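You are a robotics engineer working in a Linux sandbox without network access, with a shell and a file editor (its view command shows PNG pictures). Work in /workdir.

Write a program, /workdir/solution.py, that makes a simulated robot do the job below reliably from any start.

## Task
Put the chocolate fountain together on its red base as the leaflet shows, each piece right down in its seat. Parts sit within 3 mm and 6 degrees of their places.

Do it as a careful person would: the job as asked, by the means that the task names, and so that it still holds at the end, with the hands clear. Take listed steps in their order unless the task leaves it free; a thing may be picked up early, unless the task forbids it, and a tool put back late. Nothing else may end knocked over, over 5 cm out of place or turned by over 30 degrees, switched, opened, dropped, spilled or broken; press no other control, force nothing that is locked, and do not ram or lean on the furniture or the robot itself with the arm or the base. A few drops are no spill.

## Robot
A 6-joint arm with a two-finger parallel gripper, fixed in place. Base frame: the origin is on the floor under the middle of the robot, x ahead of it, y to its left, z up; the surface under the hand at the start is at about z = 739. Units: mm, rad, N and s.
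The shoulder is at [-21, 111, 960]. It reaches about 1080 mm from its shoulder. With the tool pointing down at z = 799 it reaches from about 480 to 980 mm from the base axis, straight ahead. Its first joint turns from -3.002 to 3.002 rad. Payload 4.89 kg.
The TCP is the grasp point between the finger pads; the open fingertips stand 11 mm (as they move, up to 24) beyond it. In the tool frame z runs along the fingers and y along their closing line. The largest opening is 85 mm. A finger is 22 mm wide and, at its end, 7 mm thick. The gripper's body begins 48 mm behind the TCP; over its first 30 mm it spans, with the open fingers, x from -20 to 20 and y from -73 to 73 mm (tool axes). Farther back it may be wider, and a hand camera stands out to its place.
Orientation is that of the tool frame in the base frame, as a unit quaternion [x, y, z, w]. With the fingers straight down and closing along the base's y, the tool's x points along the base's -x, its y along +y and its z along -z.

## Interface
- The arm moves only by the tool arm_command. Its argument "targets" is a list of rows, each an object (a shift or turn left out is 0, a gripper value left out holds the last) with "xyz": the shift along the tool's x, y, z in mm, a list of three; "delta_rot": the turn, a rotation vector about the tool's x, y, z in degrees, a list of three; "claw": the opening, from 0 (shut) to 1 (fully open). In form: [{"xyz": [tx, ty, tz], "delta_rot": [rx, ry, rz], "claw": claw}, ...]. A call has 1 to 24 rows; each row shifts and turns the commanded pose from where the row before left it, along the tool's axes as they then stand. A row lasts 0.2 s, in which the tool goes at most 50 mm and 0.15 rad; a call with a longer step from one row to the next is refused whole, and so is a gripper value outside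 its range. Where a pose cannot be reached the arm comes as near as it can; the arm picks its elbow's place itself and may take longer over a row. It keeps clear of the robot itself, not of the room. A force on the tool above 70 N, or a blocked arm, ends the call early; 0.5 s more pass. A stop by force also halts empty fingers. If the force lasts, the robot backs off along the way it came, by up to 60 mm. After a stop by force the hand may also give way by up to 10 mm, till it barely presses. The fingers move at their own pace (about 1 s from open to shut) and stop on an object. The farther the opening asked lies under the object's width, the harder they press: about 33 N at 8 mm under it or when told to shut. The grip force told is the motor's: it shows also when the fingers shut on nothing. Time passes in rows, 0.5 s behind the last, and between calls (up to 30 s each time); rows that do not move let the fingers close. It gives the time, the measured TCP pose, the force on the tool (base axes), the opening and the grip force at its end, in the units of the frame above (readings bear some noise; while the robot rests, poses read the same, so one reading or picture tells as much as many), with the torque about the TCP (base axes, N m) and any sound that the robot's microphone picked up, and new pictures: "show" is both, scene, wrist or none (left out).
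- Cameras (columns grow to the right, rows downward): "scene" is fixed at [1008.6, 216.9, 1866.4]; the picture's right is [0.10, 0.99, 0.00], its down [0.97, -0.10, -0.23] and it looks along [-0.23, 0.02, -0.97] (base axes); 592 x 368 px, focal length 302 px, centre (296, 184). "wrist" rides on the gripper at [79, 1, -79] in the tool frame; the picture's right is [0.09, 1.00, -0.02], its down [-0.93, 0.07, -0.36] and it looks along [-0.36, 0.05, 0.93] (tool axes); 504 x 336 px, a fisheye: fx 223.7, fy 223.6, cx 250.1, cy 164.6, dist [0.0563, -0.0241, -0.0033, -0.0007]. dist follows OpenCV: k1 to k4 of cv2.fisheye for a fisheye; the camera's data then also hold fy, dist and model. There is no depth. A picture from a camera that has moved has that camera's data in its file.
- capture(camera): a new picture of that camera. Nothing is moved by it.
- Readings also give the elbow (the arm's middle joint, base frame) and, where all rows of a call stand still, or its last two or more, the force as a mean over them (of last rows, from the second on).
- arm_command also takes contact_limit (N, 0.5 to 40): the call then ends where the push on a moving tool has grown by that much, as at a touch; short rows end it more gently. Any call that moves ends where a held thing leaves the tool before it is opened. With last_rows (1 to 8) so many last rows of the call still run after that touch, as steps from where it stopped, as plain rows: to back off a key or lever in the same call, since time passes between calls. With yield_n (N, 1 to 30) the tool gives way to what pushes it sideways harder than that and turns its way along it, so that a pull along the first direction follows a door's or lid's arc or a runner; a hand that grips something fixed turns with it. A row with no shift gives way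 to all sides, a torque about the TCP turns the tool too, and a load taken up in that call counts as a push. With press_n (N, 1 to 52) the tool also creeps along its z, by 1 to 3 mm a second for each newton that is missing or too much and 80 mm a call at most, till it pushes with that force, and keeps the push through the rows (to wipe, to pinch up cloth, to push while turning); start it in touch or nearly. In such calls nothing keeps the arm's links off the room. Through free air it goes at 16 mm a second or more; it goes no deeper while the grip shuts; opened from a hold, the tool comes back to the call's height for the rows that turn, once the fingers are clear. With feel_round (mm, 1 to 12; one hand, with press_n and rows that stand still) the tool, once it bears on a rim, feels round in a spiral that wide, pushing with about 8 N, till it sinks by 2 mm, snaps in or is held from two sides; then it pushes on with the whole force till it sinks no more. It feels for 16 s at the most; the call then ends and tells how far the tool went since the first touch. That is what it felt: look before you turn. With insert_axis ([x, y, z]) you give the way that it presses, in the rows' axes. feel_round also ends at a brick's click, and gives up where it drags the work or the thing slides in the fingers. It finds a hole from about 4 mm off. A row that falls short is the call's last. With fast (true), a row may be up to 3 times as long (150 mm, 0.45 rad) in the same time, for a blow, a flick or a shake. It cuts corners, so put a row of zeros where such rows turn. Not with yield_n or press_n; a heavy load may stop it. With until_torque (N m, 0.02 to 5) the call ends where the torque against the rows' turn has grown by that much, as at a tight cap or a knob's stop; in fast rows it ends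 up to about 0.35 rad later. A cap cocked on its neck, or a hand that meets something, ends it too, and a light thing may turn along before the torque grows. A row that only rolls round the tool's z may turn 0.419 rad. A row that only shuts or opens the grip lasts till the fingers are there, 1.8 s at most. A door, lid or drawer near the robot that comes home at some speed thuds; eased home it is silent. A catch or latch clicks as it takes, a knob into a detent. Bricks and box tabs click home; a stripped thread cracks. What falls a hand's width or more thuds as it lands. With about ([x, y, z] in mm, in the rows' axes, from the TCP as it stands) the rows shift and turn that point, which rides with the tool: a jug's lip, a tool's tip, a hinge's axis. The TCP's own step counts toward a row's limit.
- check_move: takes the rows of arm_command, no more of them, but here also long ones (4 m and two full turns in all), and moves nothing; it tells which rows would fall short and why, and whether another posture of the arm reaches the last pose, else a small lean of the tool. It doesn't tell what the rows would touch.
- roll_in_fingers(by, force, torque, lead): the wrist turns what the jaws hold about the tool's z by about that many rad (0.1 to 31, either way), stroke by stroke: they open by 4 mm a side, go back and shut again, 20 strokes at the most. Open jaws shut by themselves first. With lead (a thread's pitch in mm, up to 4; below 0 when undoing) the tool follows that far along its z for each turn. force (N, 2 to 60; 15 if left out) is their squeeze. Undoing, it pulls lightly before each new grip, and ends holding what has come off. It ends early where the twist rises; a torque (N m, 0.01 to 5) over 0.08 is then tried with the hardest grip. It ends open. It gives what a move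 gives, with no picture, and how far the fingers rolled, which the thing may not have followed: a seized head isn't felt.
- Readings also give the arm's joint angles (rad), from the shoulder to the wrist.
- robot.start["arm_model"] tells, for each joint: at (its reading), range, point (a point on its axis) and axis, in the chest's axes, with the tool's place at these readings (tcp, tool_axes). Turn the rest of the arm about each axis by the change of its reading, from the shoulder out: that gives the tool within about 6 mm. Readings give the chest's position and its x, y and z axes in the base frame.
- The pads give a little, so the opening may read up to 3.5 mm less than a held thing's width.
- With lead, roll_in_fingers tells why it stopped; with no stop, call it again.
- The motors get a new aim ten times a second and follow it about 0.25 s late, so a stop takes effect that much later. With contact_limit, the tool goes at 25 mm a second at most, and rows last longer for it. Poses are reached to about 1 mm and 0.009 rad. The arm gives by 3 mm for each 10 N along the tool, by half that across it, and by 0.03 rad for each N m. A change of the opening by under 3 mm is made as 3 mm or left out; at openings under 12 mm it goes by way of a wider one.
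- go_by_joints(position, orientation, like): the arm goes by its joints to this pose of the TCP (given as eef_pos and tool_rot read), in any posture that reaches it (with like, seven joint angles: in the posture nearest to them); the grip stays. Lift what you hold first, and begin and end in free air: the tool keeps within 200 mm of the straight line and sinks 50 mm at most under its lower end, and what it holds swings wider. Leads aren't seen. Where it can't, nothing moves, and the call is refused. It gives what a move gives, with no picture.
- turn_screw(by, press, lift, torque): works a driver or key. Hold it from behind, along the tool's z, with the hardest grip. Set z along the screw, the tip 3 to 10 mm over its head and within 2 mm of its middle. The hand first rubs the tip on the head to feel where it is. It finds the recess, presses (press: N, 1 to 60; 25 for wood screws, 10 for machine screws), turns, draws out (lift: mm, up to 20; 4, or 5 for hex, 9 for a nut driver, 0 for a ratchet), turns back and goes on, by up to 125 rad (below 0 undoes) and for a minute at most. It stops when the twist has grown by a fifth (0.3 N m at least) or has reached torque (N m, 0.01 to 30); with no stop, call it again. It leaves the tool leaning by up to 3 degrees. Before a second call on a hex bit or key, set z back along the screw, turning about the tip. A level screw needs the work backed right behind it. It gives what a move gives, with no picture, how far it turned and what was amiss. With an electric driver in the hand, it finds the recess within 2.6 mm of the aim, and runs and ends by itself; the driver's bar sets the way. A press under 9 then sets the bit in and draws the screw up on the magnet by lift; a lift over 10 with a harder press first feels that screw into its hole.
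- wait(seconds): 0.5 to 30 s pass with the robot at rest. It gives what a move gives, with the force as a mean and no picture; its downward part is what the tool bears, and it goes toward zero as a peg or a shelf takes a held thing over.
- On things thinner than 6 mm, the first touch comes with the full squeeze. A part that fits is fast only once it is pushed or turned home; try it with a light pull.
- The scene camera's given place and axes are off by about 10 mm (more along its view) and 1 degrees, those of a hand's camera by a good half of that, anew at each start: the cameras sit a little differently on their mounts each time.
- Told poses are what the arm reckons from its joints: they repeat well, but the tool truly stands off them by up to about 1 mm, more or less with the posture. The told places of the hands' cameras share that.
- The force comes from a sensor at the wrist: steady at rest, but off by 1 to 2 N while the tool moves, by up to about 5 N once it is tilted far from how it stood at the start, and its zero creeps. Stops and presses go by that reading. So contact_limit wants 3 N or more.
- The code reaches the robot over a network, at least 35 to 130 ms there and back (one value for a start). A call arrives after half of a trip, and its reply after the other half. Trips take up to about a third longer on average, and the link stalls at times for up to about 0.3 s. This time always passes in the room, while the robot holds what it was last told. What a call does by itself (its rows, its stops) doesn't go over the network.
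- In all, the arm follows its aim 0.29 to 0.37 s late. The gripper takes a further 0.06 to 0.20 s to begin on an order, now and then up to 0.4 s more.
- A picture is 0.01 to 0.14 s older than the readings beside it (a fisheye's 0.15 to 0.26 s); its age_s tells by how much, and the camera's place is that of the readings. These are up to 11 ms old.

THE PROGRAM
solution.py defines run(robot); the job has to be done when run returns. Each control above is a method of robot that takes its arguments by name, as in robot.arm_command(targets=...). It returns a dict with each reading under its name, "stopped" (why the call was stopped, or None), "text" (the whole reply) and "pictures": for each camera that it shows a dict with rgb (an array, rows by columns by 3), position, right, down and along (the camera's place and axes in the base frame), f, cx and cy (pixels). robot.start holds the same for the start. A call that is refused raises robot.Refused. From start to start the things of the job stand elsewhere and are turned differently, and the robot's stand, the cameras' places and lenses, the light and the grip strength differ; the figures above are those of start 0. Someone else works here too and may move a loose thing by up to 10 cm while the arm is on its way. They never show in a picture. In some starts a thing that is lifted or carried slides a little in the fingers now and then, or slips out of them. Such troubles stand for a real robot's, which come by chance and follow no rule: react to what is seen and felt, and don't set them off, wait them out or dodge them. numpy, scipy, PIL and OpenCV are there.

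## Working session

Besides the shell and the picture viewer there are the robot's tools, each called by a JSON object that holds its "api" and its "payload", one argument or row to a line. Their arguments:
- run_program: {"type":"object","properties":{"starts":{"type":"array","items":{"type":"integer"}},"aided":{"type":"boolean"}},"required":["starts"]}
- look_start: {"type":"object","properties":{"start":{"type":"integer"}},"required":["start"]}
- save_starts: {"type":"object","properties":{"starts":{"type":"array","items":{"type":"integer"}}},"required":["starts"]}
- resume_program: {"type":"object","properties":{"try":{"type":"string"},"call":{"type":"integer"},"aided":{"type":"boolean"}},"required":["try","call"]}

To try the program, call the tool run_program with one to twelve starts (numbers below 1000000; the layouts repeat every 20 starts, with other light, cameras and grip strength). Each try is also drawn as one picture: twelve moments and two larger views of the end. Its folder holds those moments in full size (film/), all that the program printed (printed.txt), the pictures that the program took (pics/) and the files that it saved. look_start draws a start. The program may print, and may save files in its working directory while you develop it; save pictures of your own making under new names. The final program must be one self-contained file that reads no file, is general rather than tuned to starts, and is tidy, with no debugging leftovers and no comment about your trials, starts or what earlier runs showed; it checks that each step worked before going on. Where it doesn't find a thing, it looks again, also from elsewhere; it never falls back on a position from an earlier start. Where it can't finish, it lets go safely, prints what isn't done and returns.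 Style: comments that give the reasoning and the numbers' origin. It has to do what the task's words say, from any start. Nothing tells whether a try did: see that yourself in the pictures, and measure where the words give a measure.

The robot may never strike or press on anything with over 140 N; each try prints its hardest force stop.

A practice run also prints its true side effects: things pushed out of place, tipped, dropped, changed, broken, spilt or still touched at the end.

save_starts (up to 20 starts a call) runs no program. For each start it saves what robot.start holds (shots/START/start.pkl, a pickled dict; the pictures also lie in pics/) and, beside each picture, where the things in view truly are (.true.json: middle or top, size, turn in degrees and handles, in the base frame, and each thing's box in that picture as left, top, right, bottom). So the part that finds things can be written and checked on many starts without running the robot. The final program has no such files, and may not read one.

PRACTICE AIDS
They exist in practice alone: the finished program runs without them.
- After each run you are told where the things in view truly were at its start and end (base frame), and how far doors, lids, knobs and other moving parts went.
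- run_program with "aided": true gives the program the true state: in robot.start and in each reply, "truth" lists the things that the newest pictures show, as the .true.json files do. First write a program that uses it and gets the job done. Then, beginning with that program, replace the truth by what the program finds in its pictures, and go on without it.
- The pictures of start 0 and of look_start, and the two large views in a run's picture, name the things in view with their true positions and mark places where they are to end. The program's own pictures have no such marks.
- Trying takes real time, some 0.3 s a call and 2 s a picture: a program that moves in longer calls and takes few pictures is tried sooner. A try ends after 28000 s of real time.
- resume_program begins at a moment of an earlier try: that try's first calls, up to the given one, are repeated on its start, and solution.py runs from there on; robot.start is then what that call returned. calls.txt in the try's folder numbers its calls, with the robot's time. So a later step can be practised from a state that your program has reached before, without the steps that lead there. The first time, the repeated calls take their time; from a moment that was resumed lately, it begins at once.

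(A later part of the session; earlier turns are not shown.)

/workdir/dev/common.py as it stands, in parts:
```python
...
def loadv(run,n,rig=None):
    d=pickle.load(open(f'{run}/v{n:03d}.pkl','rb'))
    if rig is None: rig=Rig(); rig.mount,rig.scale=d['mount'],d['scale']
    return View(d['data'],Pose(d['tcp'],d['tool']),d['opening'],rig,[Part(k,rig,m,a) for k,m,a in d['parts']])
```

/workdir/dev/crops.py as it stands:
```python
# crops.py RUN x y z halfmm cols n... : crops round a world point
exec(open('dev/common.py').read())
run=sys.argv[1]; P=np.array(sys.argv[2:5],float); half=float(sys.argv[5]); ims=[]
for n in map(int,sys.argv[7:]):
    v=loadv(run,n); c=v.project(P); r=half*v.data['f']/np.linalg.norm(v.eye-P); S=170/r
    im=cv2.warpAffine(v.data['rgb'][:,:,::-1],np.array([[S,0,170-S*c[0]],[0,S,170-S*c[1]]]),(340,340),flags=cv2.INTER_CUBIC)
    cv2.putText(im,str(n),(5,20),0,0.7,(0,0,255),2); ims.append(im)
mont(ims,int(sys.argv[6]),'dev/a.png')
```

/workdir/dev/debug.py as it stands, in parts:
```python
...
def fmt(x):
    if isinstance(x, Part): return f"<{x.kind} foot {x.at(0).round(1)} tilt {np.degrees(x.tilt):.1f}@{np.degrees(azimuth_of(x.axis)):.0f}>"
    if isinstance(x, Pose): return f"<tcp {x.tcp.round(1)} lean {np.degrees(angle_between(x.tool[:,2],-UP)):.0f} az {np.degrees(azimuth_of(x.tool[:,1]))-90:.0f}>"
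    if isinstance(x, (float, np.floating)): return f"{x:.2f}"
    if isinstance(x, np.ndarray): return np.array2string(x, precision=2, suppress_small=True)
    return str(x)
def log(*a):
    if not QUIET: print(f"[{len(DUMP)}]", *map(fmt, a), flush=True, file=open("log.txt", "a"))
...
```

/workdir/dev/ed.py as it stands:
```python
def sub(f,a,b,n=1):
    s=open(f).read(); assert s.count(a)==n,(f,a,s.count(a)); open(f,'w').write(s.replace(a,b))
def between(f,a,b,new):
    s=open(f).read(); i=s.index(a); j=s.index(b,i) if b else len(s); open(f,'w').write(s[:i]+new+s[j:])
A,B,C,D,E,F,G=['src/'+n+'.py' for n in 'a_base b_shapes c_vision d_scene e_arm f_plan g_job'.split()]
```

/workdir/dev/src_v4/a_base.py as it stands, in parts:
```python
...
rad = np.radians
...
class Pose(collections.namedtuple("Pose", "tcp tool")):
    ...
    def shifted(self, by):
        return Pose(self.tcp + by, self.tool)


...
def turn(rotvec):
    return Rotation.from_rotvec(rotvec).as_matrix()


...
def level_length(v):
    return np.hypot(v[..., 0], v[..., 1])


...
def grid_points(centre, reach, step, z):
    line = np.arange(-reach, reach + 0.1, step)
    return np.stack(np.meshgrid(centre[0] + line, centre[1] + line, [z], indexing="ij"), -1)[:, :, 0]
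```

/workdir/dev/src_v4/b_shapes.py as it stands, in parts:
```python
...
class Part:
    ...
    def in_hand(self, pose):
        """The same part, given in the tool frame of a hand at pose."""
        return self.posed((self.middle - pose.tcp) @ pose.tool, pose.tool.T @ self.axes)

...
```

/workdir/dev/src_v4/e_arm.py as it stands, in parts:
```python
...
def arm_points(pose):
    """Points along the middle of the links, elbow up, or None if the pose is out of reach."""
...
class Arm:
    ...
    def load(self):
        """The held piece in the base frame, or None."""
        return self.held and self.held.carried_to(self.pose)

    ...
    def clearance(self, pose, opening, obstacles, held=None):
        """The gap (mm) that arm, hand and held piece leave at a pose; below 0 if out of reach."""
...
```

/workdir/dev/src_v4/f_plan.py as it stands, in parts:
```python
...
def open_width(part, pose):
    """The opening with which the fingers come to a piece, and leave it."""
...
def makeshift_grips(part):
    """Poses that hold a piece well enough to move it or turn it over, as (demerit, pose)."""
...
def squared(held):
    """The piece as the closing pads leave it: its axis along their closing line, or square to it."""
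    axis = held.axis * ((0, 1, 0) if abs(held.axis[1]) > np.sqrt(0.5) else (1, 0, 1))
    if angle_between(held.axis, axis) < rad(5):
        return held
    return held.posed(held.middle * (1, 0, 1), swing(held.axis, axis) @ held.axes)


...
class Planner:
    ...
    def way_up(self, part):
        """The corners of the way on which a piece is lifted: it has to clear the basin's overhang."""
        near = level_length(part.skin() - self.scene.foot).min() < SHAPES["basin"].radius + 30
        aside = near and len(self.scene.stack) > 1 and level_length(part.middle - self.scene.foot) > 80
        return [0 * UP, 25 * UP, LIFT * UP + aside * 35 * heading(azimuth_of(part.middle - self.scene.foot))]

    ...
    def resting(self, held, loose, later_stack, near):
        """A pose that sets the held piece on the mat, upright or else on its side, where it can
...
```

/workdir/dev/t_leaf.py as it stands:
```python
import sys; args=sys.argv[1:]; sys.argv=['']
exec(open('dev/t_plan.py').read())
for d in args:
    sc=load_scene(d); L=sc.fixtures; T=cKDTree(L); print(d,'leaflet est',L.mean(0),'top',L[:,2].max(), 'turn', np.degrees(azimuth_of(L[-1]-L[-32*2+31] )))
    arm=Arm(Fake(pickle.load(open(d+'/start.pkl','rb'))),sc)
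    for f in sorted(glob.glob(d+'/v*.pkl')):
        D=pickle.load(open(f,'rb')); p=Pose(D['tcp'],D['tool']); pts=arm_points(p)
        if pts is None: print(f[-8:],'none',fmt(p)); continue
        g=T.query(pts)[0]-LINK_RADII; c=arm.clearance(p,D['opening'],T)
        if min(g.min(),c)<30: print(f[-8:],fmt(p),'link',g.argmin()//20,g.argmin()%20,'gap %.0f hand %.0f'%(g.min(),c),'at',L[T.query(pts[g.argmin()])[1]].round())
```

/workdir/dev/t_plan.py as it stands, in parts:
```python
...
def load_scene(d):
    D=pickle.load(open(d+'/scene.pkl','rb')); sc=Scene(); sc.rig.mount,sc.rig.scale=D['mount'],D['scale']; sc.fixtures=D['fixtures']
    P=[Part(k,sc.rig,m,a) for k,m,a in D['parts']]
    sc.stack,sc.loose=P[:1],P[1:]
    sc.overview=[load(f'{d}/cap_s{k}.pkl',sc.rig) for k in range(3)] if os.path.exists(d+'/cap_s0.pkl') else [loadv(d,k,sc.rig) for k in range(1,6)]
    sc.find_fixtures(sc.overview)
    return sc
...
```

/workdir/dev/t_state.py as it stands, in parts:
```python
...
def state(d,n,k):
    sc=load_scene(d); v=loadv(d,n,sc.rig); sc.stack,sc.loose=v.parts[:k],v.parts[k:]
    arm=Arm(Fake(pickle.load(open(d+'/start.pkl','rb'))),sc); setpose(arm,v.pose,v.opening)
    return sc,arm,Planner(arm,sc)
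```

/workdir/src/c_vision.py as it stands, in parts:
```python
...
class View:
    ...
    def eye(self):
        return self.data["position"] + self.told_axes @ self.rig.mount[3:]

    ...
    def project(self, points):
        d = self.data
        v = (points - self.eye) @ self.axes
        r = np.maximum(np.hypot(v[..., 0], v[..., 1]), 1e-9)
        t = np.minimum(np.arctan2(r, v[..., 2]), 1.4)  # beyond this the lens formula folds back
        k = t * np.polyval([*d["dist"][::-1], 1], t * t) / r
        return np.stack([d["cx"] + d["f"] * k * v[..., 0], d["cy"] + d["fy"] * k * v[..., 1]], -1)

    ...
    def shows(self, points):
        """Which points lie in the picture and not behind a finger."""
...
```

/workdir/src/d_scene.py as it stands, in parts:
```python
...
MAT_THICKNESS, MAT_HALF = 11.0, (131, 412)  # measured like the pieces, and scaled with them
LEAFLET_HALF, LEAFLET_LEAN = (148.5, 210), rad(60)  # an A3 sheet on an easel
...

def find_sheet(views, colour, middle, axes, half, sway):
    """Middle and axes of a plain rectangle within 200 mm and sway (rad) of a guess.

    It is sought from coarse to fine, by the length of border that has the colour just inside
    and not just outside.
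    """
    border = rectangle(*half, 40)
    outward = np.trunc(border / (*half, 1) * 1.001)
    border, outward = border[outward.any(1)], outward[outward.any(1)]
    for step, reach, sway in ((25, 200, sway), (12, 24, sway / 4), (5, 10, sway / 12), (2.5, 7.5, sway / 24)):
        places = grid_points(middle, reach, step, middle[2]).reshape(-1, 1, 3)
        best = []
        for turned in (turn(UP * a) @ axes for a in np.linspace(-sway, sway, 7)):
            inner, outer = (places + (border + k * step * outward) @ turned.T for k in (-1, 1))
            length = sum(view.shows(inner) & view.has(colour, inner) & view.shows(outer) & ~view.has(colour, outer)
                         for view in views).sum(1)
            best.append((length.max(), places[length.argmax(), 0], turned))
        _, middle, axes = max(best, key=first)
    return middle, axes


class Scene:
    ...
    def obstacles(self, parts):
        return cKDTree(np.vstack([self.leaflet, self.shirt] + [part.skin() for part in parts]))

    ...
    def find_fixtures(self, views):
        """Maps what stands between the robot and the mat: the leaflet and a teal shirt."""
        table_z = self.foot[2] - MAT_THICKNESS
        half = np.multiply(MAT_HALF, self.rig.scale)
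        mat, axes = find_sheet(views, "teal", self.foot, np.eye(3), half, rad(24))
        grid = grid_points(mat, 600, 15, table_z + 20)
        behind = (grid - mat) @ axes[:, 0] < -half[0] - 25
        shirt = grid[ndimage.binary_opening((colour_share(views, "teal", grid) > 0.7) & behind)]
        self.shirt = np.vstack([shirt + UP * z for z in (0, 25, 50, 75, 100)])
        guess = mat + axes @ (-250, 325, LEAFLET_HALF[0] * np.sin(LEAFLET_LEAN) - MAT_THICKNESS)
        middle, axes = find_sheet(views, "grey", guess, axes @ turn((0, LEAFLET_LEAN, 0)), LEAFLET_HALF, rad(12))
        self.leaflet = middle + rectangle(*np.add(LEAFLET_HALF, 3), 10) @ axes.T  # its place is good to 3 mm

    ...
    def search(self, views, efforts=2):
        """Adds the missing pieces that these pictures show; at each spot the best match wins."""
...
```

```bash
cd /workdir && cat dev/slips.py; python3 - <<'E'
import glob,re
for d in sorted(glob.glob('runs/01[4-9]*')+glob.glob('runs/02*')):
    try: L=open(d+'/log.txt').read().splitlines()
    except: continue
    for i,l in enumerate(L):
        if 'TROUBLE' in l and 'slipped' in l and not any('INJECT' in x for x in L[max(i-5,0):i]):
            kind=l.split('the ')[1].split(' slip')[0]
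            pk=[x for x in L[:i] if '] pick' in x][-1]; sl=[x for x in L[i-3:i] if 'SLIP' in x or 'stopped' in x]
            nx=[x for x in L[i:i+60] if 'stock <'+kind in x][:3]
            print(d[5:],kind,'| from',re.search(r'foot (\[.*?\])',pk)[1],'| at',re.search(r'tcp (\[.*?\])',sl[0])[1] if sl else '', '| to',[re.search(r'foot (.*)>',x)[1] for x in nx])
E
```

```text
import sys,re,numpy as np
n=0
for d in sys.argv[1:]:
    L=open(d+'/log.txt').read().splitlines(); base=np.array(re.search(r'base foot \[(.*?)\]','\n'.join(L))[1].split(),float)
    inj=False; k=0
    for i,l in enumerate(L):
        if '] pick' in l: m=re.search(r'<(.*?) foot \[(.*?)\] tilt (.*?)@',l); kind,p0=m[1],np.array(m[2].split(),float); inj=False; k+=1
        if 'INJECT' in l: inj=True
        if 'SLIP' in l and not inj:
            t=np.array(re.search(r'tcp \[(.*?)\]',l)[1].split(),float)
            nxt=next((x for x in L[i:] if '] pick <'+kind in x),'')
            print(d[5:],kind[:6],'up %.0f moved %.0f from axis %.0f'%(t[2]-base[2]-38,np.linalg.norm((t-p0)[:2]),np.linalg.norm((t-base)[:2])),'->',re.sub(r'.*?foot (.*?)>.*',r'\1',nxt))
    n+=k
print(n,'picks')
014_start11 auger | from [678.6 -64.7 749.8] | at  | to ['[867.8 -63.2 817.2] tilt 0.1@-135', '[867.8 -63.2 817.2] tilt 0.1@-135']
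014_start11 column piece | from [ 881.3 -287.1  749.3] | at  | to ['[ 847.6 -235.3  749.4] tilt 0.3@157', '[1019.4  310.9  738.2] tilt 3.3@47', '[ 847.6 -235.3  749.4] tilt 0.3@170']
014_start12 column piece | from [750.4 125.3 759.9] | at  | to ['[636.2 427.6 838.3] tilt 1.4@-4', '[635.9 817.5 761.3] tilt 2.6@83']
016_start24 large tier | from [630.1 104.6 751.6] | at [ 633.5   73.  1117.3] | to ['[650.9  64.2 750.7] tilt 1.3@142']
016_start24 crown | from [ 696.5 -579.3  741.3] | at [ 691.  -574.   844.3] | to ['[ 632.8 -633.6  769.1] tilt 179.6@78']
017_start38 auger | from [513.  320.3 742.2] | at [512.9 318.3 979.7] | to ['[513.2 323.2 742.5] tilt 0.2@96']
017_start39 column piece | from [739.7 -71.8 749.8] | at [735.2 -78.6 859.2] | to ['[ 871.9 -143.6  737.9] tilt 1.6@-56', '[797.2 -78.7 762.7] tilt 77.2@169', '[ 871.9 -143.6  737.9] tilt 1.6@-56']
017_start39 medium tier | from [781.3 302.9 749.3] | at [775.8 307.8 822. ] | to ['[781.7 302.6 749. ] tilt 1.9@-58']
017_start39 small tier | from [581.9 -27.6 750.4] | at [589.  -35.2 886.8] | to ['[586.1 -37.8 748.9] tilt 6.1@-7']
017_start39 small tier | from [586.1 -37.8 748.9] | at [653.2  37.  987. ] | to []
017_start41 large tier | from [603.6 414.8 754.8] | at [604.2 407.  871.7] | to ['[605.9 417.8 754.2] tilt 0.2@-146']
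017_start41 column piece | from [729.2  26.  754.4] | at [727.1  19.2 849.5] | to ['[730.7  25.9 754.2] tilt 1.4@-155', '[794.9 -85.9 753.9] tilt 0.8@112']
020_start46 auger | from [618.3  25.7 746.5] | at [610.8  27.9 939.9] | to ['[618.2  26.3 747.6] tilt 0.2@27']
020_start46 column piece | from [ 762.5 -111.9  745.8] | at [ 756.7 -110.1  854.4] | to ['[ 915.6 -222.   734. ] tilt 1.5@125', '[ 753.4 -111.5  764. ] tilt 89.7@-162']
020_start55 column piece | from [736.6 526.4 747. ] | at [779.3 286.7 992.5] | to ['[829.2  28.2 747.7] tilt 1.1@125', '[893.1 -49.  746.7] tilt 3.5@-43', '[720.8 260.1 737.5] tilt 1.5@152']
021_start62 column piece | from [ 877.9 -256.   747.6] | at [ 871.8 -262.4  835.6] | to ['[ 866.8 -277.2  747.4] tilt 2.3@-28', '[962.8 444.1 746.7] tilt 4.0@-131', '[801.8  49.3 882.4] tilt 172.2@-2']
021_start64 column piece | from [862.3 263.4 758.9] | at [869.5 285.9 839.6] | to ['[836.2 271.4 759.7] tilt 92.1@73', '[ 666.8 -279.6  751.6] tilt 1.0@107', '[ 745.8 -360.2  740.6] tilt 0.8@-83']
021_start64 large tier | from [627.6  49.2 751.2] | at [628.4  58.1 845.8] | to ['[626.8  49.2 751.1] tilt 0.7@170', '[628.4  47.3 750.3] tilt 1.3@2']
021_start64 large tier | from [626.8  49.2 751.1] | at [632.4  56.1 850. ] | to ['[628.4  47.3 750.3] tilt 1.3@2']
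021_start64 column piece | from [679.7 117.6 770.5] | at [700.2 151.7 810.8] | to ['[668.8 113.2 770.7] tilt 91.5@57', '[702.8 212.2 769.9] tilt 90.9@-90', '[686.4 200.8 742.8] tilt 1.8@-117']
021_start64 column piece | from [702.8 212.2 769.9] | at [694.  100.5 921.1] | to ['[686.4 200.8 742.8] tilt 1.8@-117', '[686.  200.5 792. ] tilt 179.8@-87', '[907.  -80.5 759.2] tilt 92.7@-13']
021_start64 column piece | from [686.  200.5 792. ] | at [ 655.7  121.4 1024.9] | to ['[907.  -80.5 759.2] tilt 92.7@-13', '[ 694.9 -261.9  769.7] tilt 90.1@148', '[679.5 132.7 769.6] tilt 90.2@-119']
021_start64 column piece | from [907.  -80.5 759.2] | at [ 676.3 -327.   875.6] | to ['[ 694.9 -261.9  769.7] tilt 90.1@148', '[679.5 132.7 769.6] tilt 90.2@-119']
021_start64 crown | from [ 733.6 -330.   752.6] | at [ 757.2 -310.3  847.3] | to ['[ 838.2 -315.2  768.3] tilt 178.6@124']
021_start70 basin | from [ 673.8 -166.7  774.9] | at [ 669.1 -163.2  833.5] | to ['[ 674.8 -167.9  773.5] tilt 1.7@26', '[ 675.6 -169.5  775.2] tilt 1.6@20', '[ 663.9 -178.6  776. ] tilt 1.6@29']
021_start70 basin | from [ 674.8 -167.9  773.5] | at [ 669.9 -167.4  808.9] | to ['[ 675.6 -169.5  775.2] tilt 1.6@20', '[ 663.9 -178.6  776. ] tilt 1.6@29', '[ 664.7 -179.7  773.6] tilt 1.6@25']
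021_start70 basin | from [ 675.6 -169.5  775.2] | at [ 674.9 -164.5  811.9] | to ['[ 663.9 -178.6  776. ] tilt 1.6@29', '[ 664.7 -179.7  773.6] tilt 1.6@25', '[ 654.7 -170.8  775.6] tilt 1.4@28']
021_start70 basin | from [ 663.9 -178.6  776. ] | at [ 658.7 -181.4  809.7] | to ['[ 664.7 -179.7  773.6] tilt 1.6@25', '[ 654.7 -170.8  775.6] tilt 1.4@28', '[ 655.8 -172.1  776.4] tilt 1.6@40']
021_start70 basin | from [ 664.7 -179.7  773.6] | at [ 662.4 -185.8  812. ] | to ['[ 654.7 -170.8  775.6] tilt 1.4@28', '[ 655.8 -172.1  776.4] tilt 1.6@40', '[ 642.3 -181.8  774. ] tilt 1.6@26']
021_start70 basin | from [ 654.7 -170.8  775.6] | at [ 650.3 -169.2  823. ] | to ['[ 655.8 -172.1  776.4] tilt 1.6@40', '[ 642.3 -181.8  774. ] tilt 1.6@26', '[ 643.3 -182.2  775.7] tilt 1.5@19']
021_start70 basin | from [ 655.8 -172.1  776.4] | at [ 654.2 -166.8  812.1] | to ['[ 642.3 -181.8  774. ] tilt 1.6@26', '[ 643.3 -182.2  775.7] tilt 1.5@19', '[ 628.8 -183.2  777. ] tilt 1.4@32']
021_start70 basin | from [ 642.3 -181.8  774. ] | at [ 637.5 -182.   808.9] | to ['[ 643.3 -182.2  775.7] tilt 1.5@19', '[ 628.8 -183.2  777. ] tilt 1.4@32', '[ 628.7 -183.5  774.5] tilt 1.6@25']
021_start70 basin | from [ 643.3 -182.2  775.7] | at [ 645.3 -176.6  812. ] | to ['[ 628.8 -183.2  777. ] tilt 1.4@32', '[ 628.7 -183.5  774.5] tilt 1.6@25', '[ 616.4 -191.7  777. ] tilt 1.4@21']
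021_start70 basin | from [ 628.8 -183.2  777. ] | at [ 624.5 -181.4  810.3] | to ['[ 628.7 -183.5  774.5] tilt 1.6@25', '[ 616.4 -191.7  777. ] tilt 1.4@21', '[ 616.8 -192.4  774.6] tilt 1.6@30']
021_start70 basin | from [ 628.7 -183.5  774.5] | at [ 628.7 -178.1  809.3] | to ['[ 616.4 -191.7  777. ] tilt 1.4@21', '[ 616.8 -192.4  774.6] tilt 1.6@30', '[ 616.5 -192.7  776.5] tilt 1.5@21']
021_start70 basin | from [ 616.4 -191.7  777. ] | at [ 610.2 -193.3  810. ] | to ['[ 616.8 -192.4  774.6] tilt 1.6@30', '[ 616.5 -192.7  776.5] tilt 1.5@21', '[ 616.8 -192.6  777. ] tilt 1.6@25']
021_start70 basin | from [ 616.8 -192.4  774.6] | at [ 617.  -186.9  806.5] | to ['[ 616.5 -192.7  776.5] tilt 1.5@21', '[ 616.8 -192.6  777. ] tilt 1.6@25', '[ 616.5 -192.9  774.6] tilt 1.5@29']
021_start70 basin | from [ 616.5 -192.7  776.5] | at [ 611.1 -196.6  809.8] | to ['[ 616.8 -192.6  777. ] tilt 1.6@25', '[ 616.5 -192.9  774.6] tilt 1.5@29', '[ 615.8 -192.3  776.2] tilt 1.7@22']
021_start70 basin | from [ 616.8 -192.6  777. ] | at [ 620.8 -185.6  810. ] | to ['[ 616.5 -192.9  774.6] tilt 1.5@29', '[ 615.8 -192.3  776.2] tilt 1.7@22', '[ 616.1 -192.9  777.2] tilt 1.4@28']
021_start70 basin | from [ 616.5 -192.9  774.6] | at [ 615.  -198.1  809.5] | to ['[ 615.8 -192.3  776.2] tilt 1.7@22', '[ 616.1 -192.9  777.2] tilt 1.4@28', '[ 616.  -192.9  774.8] tilt 1.7@23']
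021_start70 basin | from [ 615.8 -192.3  776.2] | at [ 621.2 -189.6  808.3] | to ['[ 616.1 -192.9  777.2] tilt 1.4@28', '[ 616.  -192.9  774.8] tilt 1.7@23', '[ 615.9 -192.6  780.5] tilt 3.7@20']
021_start70 basin | from [ 616.1 -192.9  777.2] | at [ 617.9 -199.8  809.9] | to ['[ 616.  -192.9  774.8] tilt 1.7@23', '[ 615.9 -192.6  780.5] tilt 3.7@20', '[ 617.3 -192.8  777.7] tilt 1.4@97']
021_start70 basin | from [ 617.3 -192.8  777.7] | at [ 619.2 -192.8  808.4] | to ['[ 616.3 -192.8  774.8] tilt 1.6@27', '[ 609.3 -197.6  776.5] tilt 1.8@25', '[ 610.1 -198.2  777.5] tilt 1.3@17']
021_start70 basin | from [ 616.3 -192.8  774.8] | at [ 620.8 -197.   811.2] | to ['[ 609.3 -197.6  776.5] tilt 1.8@25', '[ 610.1 -198.2  777.5] tilt 1.3@17', '[ 608.2 -199.2  774.7] tilt 1.8@12']
021_start70 basin | from [ 609.3 -197.6  776.5] | at [ 604.6 -194.7  809.3] | to ['[ 610.1 -198.2  777.5] tilt 1.3@17', '[ 608.2 -199.2  774.7] tilt 1.8@12', '[ 608.2 -199.4  776.2] tilt 1.6@26']
021_start70 basin | from [ 610.1 -198.2  777.5] | at [ 608.5 -195.2  809.5] | to ['[ 608.2 -199.2  774.7] tilt 1.8@12', '[ 608.2 -199.4  776.2] tilt 1.6@26', '[ 607.2 -199.1  777. ] tilt 1.4@27']
021_start70 basin | from [ 608.2 -199.2  774.7] | at [ 609.5 -198.   810.5] | to ['[ 608.2 -199.4  776.2] tilt 1.6@26', '[ 607.2 -199.1  777. ] tilt 1.4@27', '[ 606.7 -199.   775.2] tilt 2.0@24']
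021_start70 basin | from [ 608.2 -199.4  776.2] | at [ 607.8 -201.2  808.4] | to ['[ 607.2 -199.1  777. ] tilt 1.4@27', '[ 606.7 -199.   775.2] tilt 2.0@24']
021_start70 basin | from [ 606.7 -199.   775.2] | at [632.3 -54.6 912.1] | to ['[646.3 -57.3 802.4] tilt 22.4@-122']
021_start70 basin | from [646.3 -57.3 802.4] | at [639.6 -64.7 839.9] | to []
022_start72 medium tier | from [653.8 656.3 760.3] | at [645.6 644.1 963.7] | to ['[653.3 648.9 759.8] tilt 0.5@30']
022_start75 medium tier | from [825.  438.8 747. ] | at [817.2 436.7 820.8] | to ['[824.9 438.6 746.3] tilt 0.9@96']
022_start88 basin | from [ 615.8 -223.8  743.9] | at [ 612.1 -219.9  849.3] | to ['[ 616.9 -222.9  743.7] tilt 0.8@91']
023_start83 column piece | from [ 769.8 -225.6  756.8] | at [ 755.5 -266.4  866.2] | to ['[ 763.8 -262.8  757.7] tilt 0.8@120', '[ 878.9 -353.4  745. ] tilt 4.3@-45', '[848.7   0.4 775.5] tilt 92.9@-98']
023_start83 large tier | from [759.7 225.9 756.5] | at [756.7 218.3 829.4] | to ['[758.8 224.8 756.6] tilt 0.4@161', '[764.8 195.1 755.1] tilt 2.9@137']
023_start83 column piece | from [ 746.1 -368.2  758. ] | at [ 742.  -356.   865.1] | to ['[ 677.6 -375.7  796.8] tilt 177.9@-82', '[848.7   0.4 775.5] tilt 92.9@-98', '[ 677.6 -375.7  796.8] tilt 177.9@-82']
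```

```bash
cd /workdir && grep -n "large tier" runs/023_start86/log.txt | tail -42 | cut -c1-140; cat dev/t_state.py; python3 dev/crops.py runs/023_start86 613 257 763 110 5 81 82 83 84 85 86 87 88 99 100 101 102
```

```text
221:[122] cand <large tier foot [817.3 110.5 848.1] tilt 2.5@-123> 0.20 2
223:[122]   stock <large tier foot [611.  257.3 780.7] tilt 172.8@-2>
228:[126] TROUBLE the hand cannot get at the large tier
230:[134] cand <large tier foot [873.7 287.8 736.2] tilt 16.3@30> 0.32 0
231:[134] cand <large tier foot [611.1 256.4 743. ] tilt 0.9@-154> 0.34 0
232:[134] cand <large tier foot [1099.9 -173.6  754.8] tilt 16.0@15> 0.16 0
233:[134] cand <large tier foot [811.4 109.9 846. ] tilt 2.5@-67> 0.18 0
234:[134] cand <large tier foot [873.7 287.8 736.2] tilt 16.3@30> 0.32 1
235:[134] cand <large tier foot [611.1 256.4 743. ] tilt 0.9@-154> 0.34 1
236:[134] cand <large tier foot [1099.9 -173.6  754.8] tilt 16.0@15> 0.16 1
237:[134] cand <large tier foot [1104.9 -419.4  743.1] tilt 14.6@-16> 0.11 1
238:[134] cand <large tier foot [984.3 599.6 758.9] tilt 9.7@154> 0.16 1
239:[134] cand <large tier foot [1141.6   48.4  759.2] tilt 9.9@105> 0.18 1
240:[134] cand <large tier foot [ 720.8 -553.2  759.8] tilt 8.3@-170> 0.13 1
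241:[134] cand <large tier foot [811.4 109.9 846. ] tilt 2.5@-67> 0.18 1
242:[145] cand <large tier foot [873.7 287.8 736.2] tilt 16.3@30> 0.32 0
243:[145] cand <large tier foot [611.8 256.6 741.7] tilt 1.3@148> 0.35 0
244:[145] cand <large tier foot [ 249.7 -434.6  750.7] tilt 5.8@-102> 0.17 0
245:[145] cand <large tier foot [816.1 109.9 848.5] tilt 3.1@-148> 0.22 0
246:[145] cand <large tier foot [873.7 287.8 736.2] tilt 16.3@30> 0.32 1
247:[145] cand <large tier foot [611.8 256.6 741.7] tilt 1.3@148> 0.35 1
248:[145] cand <large tier foot [ 249.7 -434.6  750.7] tilt 5.8@-102> 0.17 1
249:[145] cand <large tier foot [325.2 412.4 747.1] tilt 10.1@-141> 0.09 1
250:[145] cand <large tier foot [1116.4 -474.7  742.1] tilt 10.6@19> 0.09 1
251:[145] cand <large tier foot [1131.2 -174.   746.2] tilt 11.7@38> 0.13 1
252:[145] cand <large tier foot [970.1 634.2 748.6] tilt 12.0@165> 0.16 1
253:[145] cand <large tier foot [816.1 109.9 848.5] tilt 3.1@-148> 0.22 1
254:[145] cand <large tier foot [870.5 288.9 781.8] tilt 136.2@61> 0.24 2
255:[145] cand <large tier foot [611.2 257.3 780.6] tilt 172.8@-1> 0.81 2
256:[145] cand <large tier foot [ 276.5 -463.4  793.4] tilt 100.6@48> 0.20 2
257:[145] cand <large tier foot [302.1 422.6 798.5] tilt 118.8@-1> 0.25 2
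258:[145] cand <large tier foot [859.6 104.5 841.6] tilt 21.2@1> 0.20 2
259:[145] cand <large tier foot [854.1 119.7 842.6] tilt 22.0@23> 0.20 2
260:[145] cand <large tier foot [805.3 129.4 838.1] tilt 162.3@41> 0.23 2
261:[145] cand <large tier foot [796.5 119.6 850.7] tilt 158.7@-7> 0.18 2
262:[145] cand <large tier foot [786.6 100.6 837. ] tilt 162.9@-152> 0.25 2
263:[145] cand <large tier foot [788.2  89.1 866.8] tilt 158.4@7> 0.24 2
264:[145] cand <large tier foot [813.4  74.5 836. ] tilt 160.5@4> 0.24 2
265:[145] cand <large tier foot [854.4  89.2 845.2] tilt 20.8@-20> 0.22 2
266:[145] cand <large tier foot [817.2 110.7 847.7] tilt 2.7@-136> 0.22 2
268:[145]   stock <large tier foot [611.2 257.3 780.6] tilt 172.8@-1>
273:[149] TROUBLE the hand cannot get at the large tier
import sys; args=sys.argv[1:]; sys.argv=['']
exec(open('dev/t_plan.py').read())
def state(d,n,k):
    sc=load_scene(d); v=loadv(d,n,sc.rig); sc.stack,sc.loose=v.parts[:k],v.parts[k:]
    arm=Arm(Fake(pickle.load(open(d+'/start.pkl','rb'))),sc); setpose(arm,v.pose,v.opening)
    return sc,arm,Planner(arm,sc)
```

View /workdir/dev/a.png

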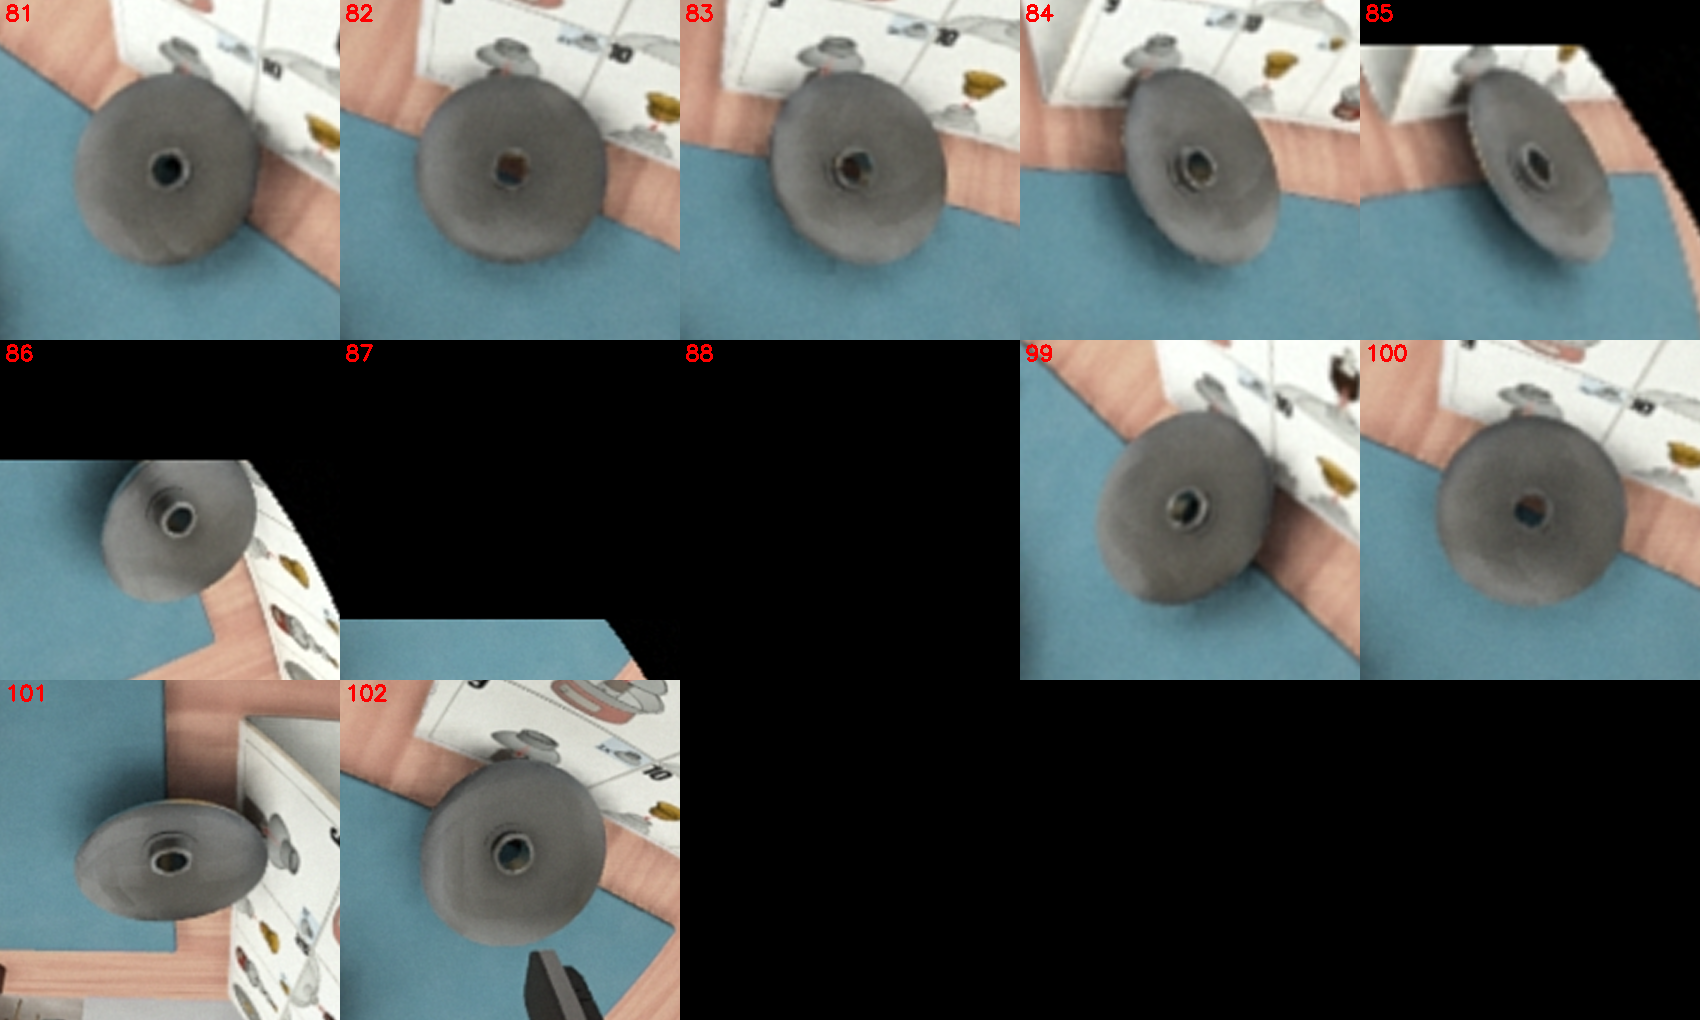

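```bash
cd /workdir && cat > dev/t_far.py <<'E'
exec(open('dev/t_state.py').read())
for d,n in (('runs/023_start81',148),('runs/023_start82',148),('runs/023_start89',174)):
    sc,arm,pl=state(d,n,7); part=[p for p in sc.loose if p.kind=='column piece'][0]; others=[p for p in sc.loose if p is not part]
    print(fmt(part),level_length(part.middle))
    ob=sc.obstacles(sc.stack+others); G=list(makeshift_grips(part))
    R=[(min(arm.clearance(g.shifted(s),open_width(part,g),ob) for s in pl.way_up(part)),g) for _,g in G if all(arm_points(g.shifted(s)) is not None for s in pl.way_up(part))]
    print(len(G),len(R))
    for c,g in sorted(R,key=first)[-6:]: print('  ',round(c),fmt(g),'rest',fmt(pl.resting(squared(part.in_hand(g)),others,sc.stack,g.tcp)) if c>-10 else '')
E
python3 dev/t_far.py
```

```text
<column piece foot [937.7 572.3 784.2] tilt 176.6@-150> 1097.3429389411292
198 4
   -55 <tcp [931.  562.9 773.8] lean 57 az -123> rest 
   -55 <tcp [932.1 564.  785.1] lean 48 az -120> rest 
   -53 <tcp [930.4 566.  776.5] lean 42 az -138> rest 
   -48 <tcp [930.3 565.4 785.1] lean 48 az -135> rest 
<column piece foot [930.5 545.5 766.1] tilt 91.4@99> 1086.140799196981
135 4
   -58 <tcp [922.2 558.1 779.1] lean 48 az -111> rest 
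   -45 <tcp [920.6 563.5 780.9] lean 35 az 24> rest 
   -41 <tcp [921.1 562.3 780.9] lean 35 az 39> rest 
   -38 <tcp [920.6 559.4 779.1] lean 48 az -126> rest 
<column piece foot [861.1 850.6 761.6] tilt 83.2@171> 1198.2898170751566
136 0
```

```bash
cd /workdir && cat > dev/t_sheet.py <<'E'
import sys; runs=sys.argv[1:]; sys.argv=['']
exec(open('dev/t_plan.py').read())
import json
out={}
for d in runs:
    t0=time.time(); sc=load_scene(d); out[d]=sc.leaflet[[0,-1]].round().tolist(); print(d,sc.leaflet.mean(0).round(),round(time.time()-t0,1),flush=True)
E
R="runs/022_start7[1-8] runs/022_start8[048] runs/022_start90 runs/023_* runs/020_* runs/021_start6* runs/017_start3[5689] runs/017_start4*"; echo $R > /tmp/R; python3 dev/t_sheet.py $R > /tmp/sheet_old.txt
python3 - <<'E'
exec(open('dev/ed.py').read())
sub(A,"""    line = np.arange(-reach, reach + 0.1, step)
    return np.stack(np.meshgrid(centre[0] + line, centre[1] + line, [z], indexing="ij"), -1)[:, :, 0]
""","""    \"\"\"A level grid round centre; reach is one length, or one for x and one for y.\"\"\"
    x, y = (middle + np.arange(-half, half + 0.1, step) for middle, half in zip(centre, np.resize(reach, 2)))
    return np.stack(np.meshgrid(x, y, [z], indexing="ij"), -1)[:, :, 0]
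""")
sub(D,"""def find_sheet(views, colour, middle, axes, half, sway):
    \"\"\"Middle and axes of a plain rectangle within 200 mm and sway (rad) of a guess.
""","""def find_sheet(views, colour, half, middle, axes, reach, sway):
    \"\"\"Middle and axes of a plain rectangle within reach (mm) and sway (rad) of a guess.
""")
sub(D,"((25, 200, sway), ","((25, reach, sway), ")
sub(D,"""find_sheet(views, "teal", self.foot, np.eye(3), half, rad(24))""","""find_sheet(views, "teal", half, self.foot, np.eye(3), (200, 400), rad(24))""")
sub(D,"""        guess = mat + axes @ (-250, 325, LEAFLET_HALF[0] * np.sin(LEAFLET_LEAN) - MAT_THICKNESS)
        middle, axes = find_sheet(views, "grey", guess, axes @ turn((0, LEAFLET_LEAN, 0)), LEAFLET_HALF, rad(12))
""","""        # The leaflet faces the mat from somewhere along its near side.
        guess = mat + axes @ (-half[0] - 120, 0, LEAFLET_HALF[0] * np.sin(LEAFLET_LEAN) - MAT_THICKNESS)
        leant = axes @ turn((0, LEAFLET_LEAN, 0))
        middle, axes = find_sheet(views, "grey", LEAFLET_HALF, guess, leant, (200, 500), rad(12))
""")
E
python3 dev/t_sheet.py $R > /tmp/sheet_new.txt; paste /tmp/sheet_old.txt /tmp/sheet_new.txt | sed 's/runs.0.._start//g'
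```

```text
71 [600. 222. 869.] 2.7	71 [601. 224. 869.] 4.7
72 [273. 634. 878.] 2.7	72 [271. 642. 878.] 4.8
73 [476. 311. 871.] 2.7	73 [476. 312. 871.] 4.7
74 [429. 248. 873.] 2.7	74 [429. 249. 873.] 4.7
75 [459. 327. 865.] 2.7	75 [459. 328. 865.] 4.8
76 [412. 372. 871.] 2.7	76 [412. 372. 871.] 4.6
77 [460. 543. 875.] 2.7	77 [460. 544. 875.] 4.6
78 [289. 560. 861.] 2.7	78 [290. 559. 861.] 4.7
80 [468. 469. 868.] 2.7	80 [468. 469. 868.] 4.6
84 [475. 236. 871.] 2.6	84 [474. 234. 871.] 4.6
88 [426. 397. 862.] 2.8	88 [425. 396. 862.] 4.9
90 [381. 474. 877.] 2.7	90 [380. 476. 877.] 5.0
81 [449. 463. 873.] 2.7	81 [451. 465. 873.] 5.0
82 [568. 397. 878.] 2.7	82 [566. 393. 878.] 4.8
83 [559. 170. 874.] 2.7	83 [559. 167. 874.] 4.9
85 [557. 221. 873.] 2.7	85 [556. 219. 873.] 4.9
86 [497. 382. 863.] 2.8	86 [498. 386. 863.] 4.8
87 [405. 407. 874.] 2.8	87 [408. 413. 874.] 5.0
89 [290. 562. 876.] 2.7	89 [289. 562. 876.] 4.9
93 [477. 314. 871.] 2.7	93 [477. 317. 871.] 4.8
43 [561. 170. 875.] 2.7	43 [560. 169. 875.] 4.7
45 [559. 228. 873.] 2.8	45 [556. 221. 873.] 4.9
46 [496. 384. 864.] 2.8	46 [496. 383. 864.] 4.6
47 [411. 410. 875.] 2.7	47 [410. 409. 875.] 4.8
49 [290. 563. 876.] 2.7	49 [289. 562. 876.] 4.8
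55 [457. 326. 865.] 2.7	55 [457. 327. 865.] 4.8
57 [458. 542. 875.] 2.8	57 [456. 542. 875.] 4.9
59 [402. 479. 868.] 2.7	59 [403. 474. 868.] 4.8
60 [469. 467. 868.] 2.7	60 [469. 467. 868.] 4.6
61 [449. 462. 872.] 2.8	61 [450. 464. 872.] 4.7
62 [565. 396. 877.] 2.8	62 [568. 403. 877.] 4.7
64 [476. 238. 870.] 2.9	64 [475. 235. 870.] 4.7
68 [423. 395. 862.] 2.8	68 [424. 396. 862.] 4.7
35 [459. 326. 866.] 2.8	35 [459. 322. 866.] 4.6
36 [413. 370. 871.] 2.8	36 [413. 371. 871.] 4.6
38 [289. 563. 861.] 2.9	38 [290. 561. 861.] 4.7
39 [403. 471. 868.] 2.7	39 [403. 471. 868.] 4.6
40 [468. 467. 868.] 2.7	40 [468. 467. 868.] 4.6
41 [449. 466. 873.] 2.8	41 [449. 464. 873.] 4.7
42 [565. 394. 877.] 2.7	42 [566. 396. 877.] 4.7
```

```bash
cd /workdir && python3 dev/t_leaf.py runs/023_start83 runs/023_start86 | cut -c1-150; egrep "INJECT|SLIP|TROUBLE|\] pick|put down" runs/023_start83/log.txt | cut -c1-170
```

```text
runs/023_start83 leaflet est [559.58 171.52 874.76] top 1005.9599708019564 turn 76.33333333333378
v041.pkl <tcp [685.   36.8 783.4] lean 48 az 74> link 4 0 gap 53 hand 29 at [535. 224. 938.]
v042.pkl <tcp [684.8  36.6 782. ] lean 48 az 75> link 4 0 gap 52 hand 28 at [535. 224. 938.]
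v109.pkl <tcp [ 766.2 -103.1  901.2] lean 41 az -8> link 4 0 gap 25 hand 25 at [459. -23. 964.]
v166.pkl <tcp [865.5  21.2 858. ] lean 48 az 67> link 1 13 gap 21 hand 21 at [ 459.   79. 1006.]
v168.pkl <tcp [850.7 -10.1 787.5] lean 51 az 67> link 1 12 gap 27 hand 27 at [ 459.   79. 1006.]
v169.pkl <tcp [850.8  -9.9 787.8] lean 51 az 67> link 1 12 gap 27 hand 27 at [ 459.   79. 1006.]
v170.pkl none <tcp [864.5  22.3 863.6] lean 51 az 67>
v172.pkl <tcp [791.7 121.6 787.7] lean 52 az 60> link 1 18 gap 20 hand 20 at [ 459.   79. 1006.]
v221.pkl none <tcp [ 679.2 -386.5  858.4] lean 61 az -87>
v258.pkl <tcp [ 795.1 -107.4  978.9] lean 62 az -8> link 4 0 gap 24 hand 24 at [469. -26. 947.]
v259.pkl <tcp [ 796.3 -107.4  965.3] lean 61 az -8> link 4 0 gap 21 hand 21 at [474. -27. 938.]
v260.pkl <tcp [ 796.1 -107.4  964.4] lean 61 az -8> link 4 0 gap 21 hand 21 at [474. -27. 938.]
v279.pkl <tcp [ 621.  -237.9  804.8] lean 34 az -98> link 4 0 gap 26 hand 26 at [469. -26. 947.]
v280.pkl <tcp [ 621.1 -237.8  804.9] lean 34 az -98> link 4 0 gap 26 hand 26 at [469. -26. 947.]
runs/023_start86 leaflet est [497.06 382.11 863.18] top 994.385562806919 turn 90.33333333333327
[12] pick <basin foot [ 630.1 -407.   757.3] tilt 0.9@77> <tcp [ 629.4 -401.4  790.6] lean 26 az -81> gap 33.66
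[24] pick <auger foot [651.6 -92.7 756.6] tilt 0.2@48> <tcp [645.4 -97.2 880. ] lean 42 az 36> gap 36.93
[29] INJECT <auger foot [649.5 -98.1 844.6] tilt 2.6@41>
[29]   SLIP at <tcp [645.8 -96.8 967.6] lean 40 az 14> 0.00 None
[29] TROUBLE the auger slipped out of the fingers
[38] pick <auger foot [652.1 -83.5 767.6] tilt 90.4@75> <tcp [684.8  35.5 784.1] lean 48 az 75> gap 28.72
[50] pick <column piece foot [917.5 197.2 755.8] tilt 3.5@77> <tcp [910.9 195.7 793.8] lean 40 az 28> gap 34.09
[55] INJECT <column piece foot [850.5  12.7 950.5] tilt 0.3@76>
[55]   SLIP at <tcp [843.1  14.2 988.5] lean 42 az -7> 0.00 None
[55] TROUBLE the column piece slipped out of the fingers
[64] pick <column piece foot [ 769.8 -225.6  756.8] tilt 1.2@123> <tcp [ 765.  -231.7  794.7] lean 42 az 57> gap 33.40
[69]   SLIP at <tcp [ 755.6 -266.4  866.1] lean 38 az 14> 0.00 None
[69] TROUBLE the column piece slipped out of the fingers
[78] pick <column piece foot [ 763.8 -262.8  757.7] tilt 0.8@120> <tcp [ 757.3 -267.5  795.6] lean 42 az 40> gap 41.84
[84] TROUBLE the column piece cannot be seated as it is held
[84] put down <tcp [ 745.4 -364.2  795.4] lean 36 az -90> <column piece foot [ 745.5 -368.8  756.9] tilt 0.0@90>
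[96] pick <column piece foot [ 878.9 -353.4  745. ] tilt 4.3@-45> <tcp [ 874.6 -350.4  783.3] lean 38 az -38> gap 31.44
[110] pick <large tier foot [759.7 225.9 756.5] tilt 0.6@170> <tcp [757.5 218.2 802.7] lean 42 az 78> gap 49.58
[114]   SLIP at <tcp [756.7 218.3 829.4] lean 42 az 78> 0.00 stopped in row 1: the held thing left the tool; the commanded pose is now the measured one
[114] TROUBLE the large tier slipped out of the fingers
[123] pick <large tier foot [758.8 224.8 756.6] tilt 0.4@161> <tcp [758.1 232.9 802.8] lean 42 az -87> gap 44.23
[128] INJECT <large tier foot [763.8 197.7 855.3] tilt 4.9@-65>
[128]   SLIP at <tcp [763.3 200.3 901.8] lean 37 az -68> 0.00 None
[128] TROUBLE the large tier slipped out of the fingers
[137] pick <large tier foot [764.8 195.1 755.1] tilt 2.9@137> <tcp [761.1 188.9 801.5] lean 41 az 76> gap 46.68
[151] pick <column piece foot [ 746.1 -368.2  758. ] tilt 0.5@-98> <tcp [ 739.2 -372.7  795.8] lean 42 az 32> gap 48.31
[156]   SLIP at <tcp [ 742.  -356.   865.1] lean 41 az 20> 0.00 stopped in row 6: the held thing left the tool; the commanded pose is now the measured one
[156] TROUBLE the column piece slipped out of the fingers
[165] pick <column piece foot [848.7   0.4 775.5] tilt 92.9@-98> <tcp [850.5 -11.9 788. ] lean 48 az 67> gap 17.07
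[170] put down <tcp [791.5 121.1 786.5] lean 52 az 60> <column piece foot [795.7 128.7 774.8] tilt 90.0@-120>
[174] pick <column piece foot [795.8 128.3 774.7] tilt 89.9@-121> <tcp [778.4  99.2 785.3] lean 28 az -121> gap 30.97
[188] pick <medium tier foot [927.2  54.6 753.3] tilt 12.0@-11> <tcp [929.6  56.3 800.1] lean 31 az -26> gap 43.17
[193] INJECT <medium tier foot [ 815.2  -97.8 1022.9] tilt 0.5@40>
[193]   SLIP at <tcp [ 807.8  -96.9 1068.9] lean 42 az -7> 0.00 None
[193] TROUBLE the medium tier slipped out of the fingers
[202] pick <medium tier foot [945.9   8.9 750. ] tilt 7.8@-7> <tcp [948.1  15.  796.5] lean 38 az -59> gap 35.48
[216] pick <column piece foot [ 677.6 -375.7  796.8] tilt 177.9@-82> <tcp [ 678.3 -386.9  788.2] lean 58 az -87> gap 60
[221] put down <tcp [ 739.8 -319.3  785.6] lean 30 az -60> <column piece foot [ 735.4 -311.3  774.8] tilt 90.0@-60>
[225] pick <column piece foot [ 735.3 -311.6  776. ] tilt 90.5@-60> <tcp [ 752.4 -341.   786.3] lean 29 az -60> gap 55.63
[230] INJECT <column piece foot [ 738.3 -310.8  854.8] tilt 80.1@-57>
[230]   SLIP at <tcp [ 753.1 -338.6  871.3] lean 21 az -56> 0.00 None
[230] TROUBLE the column piece slipped out of the fingers
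[239] pick <column piece foot [ 785.5 -360.8  797. ] tilt 178.3@-59> <tcp [ 782.8 -371.3  788.3] lean 59 az -107> gap 55.47
[244] put down <tcp [ 696.6 -364.   785.2] lean 29 az -30> <column piece foot [ 687.9 -358.9  774.8] tilt 90.0@-30>
[248] pick <column piece foot [ 688.1 -360.2  775.8] tilt 90.5@-30> <tcp [ 717.5 -377.2  786.1] lean 29 az -30> gap 51.21
[262] pick <small tier foot [ 619.8 -239.5  756.5] tilt 0.6@121> <tcp [ 627.5 -240.2  802.8] lean 42 az -188> gap 32.76
[267] INJECT <small tier foot [ 621.6 -238.7  828. ] tilt 2.3@-123>
[267]   SLIP at <tcp [ 627.9 -240.4  873.8] lean 41 az -185> 0.00 None
[267] TROUBLE the small tier slipped out of the fingers
[276] pick <small tier foot [ 620.7 -245.   756.4] tilt 1.4@-115> <tcp [ 621.2 -239.4  803.5] lean 33 az -99> gap 24.93
[290] pick <crown foot [ 781.4 -573.8  747.3] tilt 4.6@-71> <tcp [ 777.6 -570.1  784.1] lean 38 az -54> gap 59.95
[295] INJECT <crown foot [ 788.8 -469.7  820.4] tilt 2.5@-22>
[295]   SLIP at <tcp [ 783.6 -465.8  856.3] lean 39 az -34> 0.00 None
[295] TROUBLE the crown slipped out of the fingers
[304] pick <crown foot [ 874.2 -440.   774.3] tilt 178.5@130> <tcp [ 864.  -442.8  776.7] lean 59 az -162> gap 42.72
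[309] put down <tcp [ 730.  -378.4  785.9] lean 41 az 30> <crown foot [ 733.1 -376.   776. ] tilt 79.0@30>
[313] pick <crown foot [ 729.3 -380.1  774. ] tilt 76.7@30> <tcp [ 758.4 -363.6  790.1] lean 35 az 30> gap 36.45
```

```bash
cd /workdir && cat > dev/t_leafmove.py <<'E'
import sys; args=sys.argv[1:]; sys.argv=['']
exec(open('dev/t_plan.py').read())
d=args[0]; sc=load_scene(d); L=sc.leaflet; c=L.mean(0); u,s,vt=np.linalg.svd(L-c,full_matrices=False); a,b=vt[0]*np.sign(vt[0][1]),vt[1]*np.sign(vt[1][2])
g=c+np.arange(-200,200,1.)[None,:,None]*a+np.arange(-130,130,1.)[:,None,None]*b
ref=[]
for f in sorted(glob.glob(d+'/v*.pkl')):
    n=int(f[-7:-4]); D=pickle.load(open(f,'rb'))
    if D['tcp'][2]<1080: continue
    v=loadv(d,n,sc.rig)
    if v.shows(g[::10,::10]).mean()<0.9 or np.linalg.norm(v.eye-c)>480: continue
    im=cv2.remap(v.rgb.mean(-1),v.project(g).astype(np.float32),None,cv2.INTER_LINEAR); im=im-cv2.GaussianBlur(im,(0,0),10)
    r=[x for x in ref if np.linalg.norm(x[1]-v.eye)<25]
    if r:
        m=cv2.matchTemplate(im,r[0][2][20:-20,20:-20],cv2.TM_CCOEFF_NORMED); _,sc_,_,loc=cv2.minMaxLoc(m); print(n,'vs',r[0][0],np.array(loc)-20,round(sc_,2),end=' | ')
    else: ref.append((n,v.eye,im))
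E
python3 dev/t_leafmove.py runs/023_start83
```

```text
57 vs 38 [0 0] 0.99 | 73 vs 4 [0 0] 0.99 | 115 vs 56 [0 0] 0.99 | 116 vs 38 [0 0] 0.99 | 130 vs 4 [0 0] 0.99 | 194 vs 56 [ 7 -4] 0.89 | 195 vs 38 [ 8 -3] 0.94 | 234 vs 4 [ 7 -3] 0.83 | 299 vs 38 [ 8 -3] 0.94 | 300 vs 56 [ 7 -4] 0.9 | 326 vs 4 [ 7 -3] 0.85 | 
```

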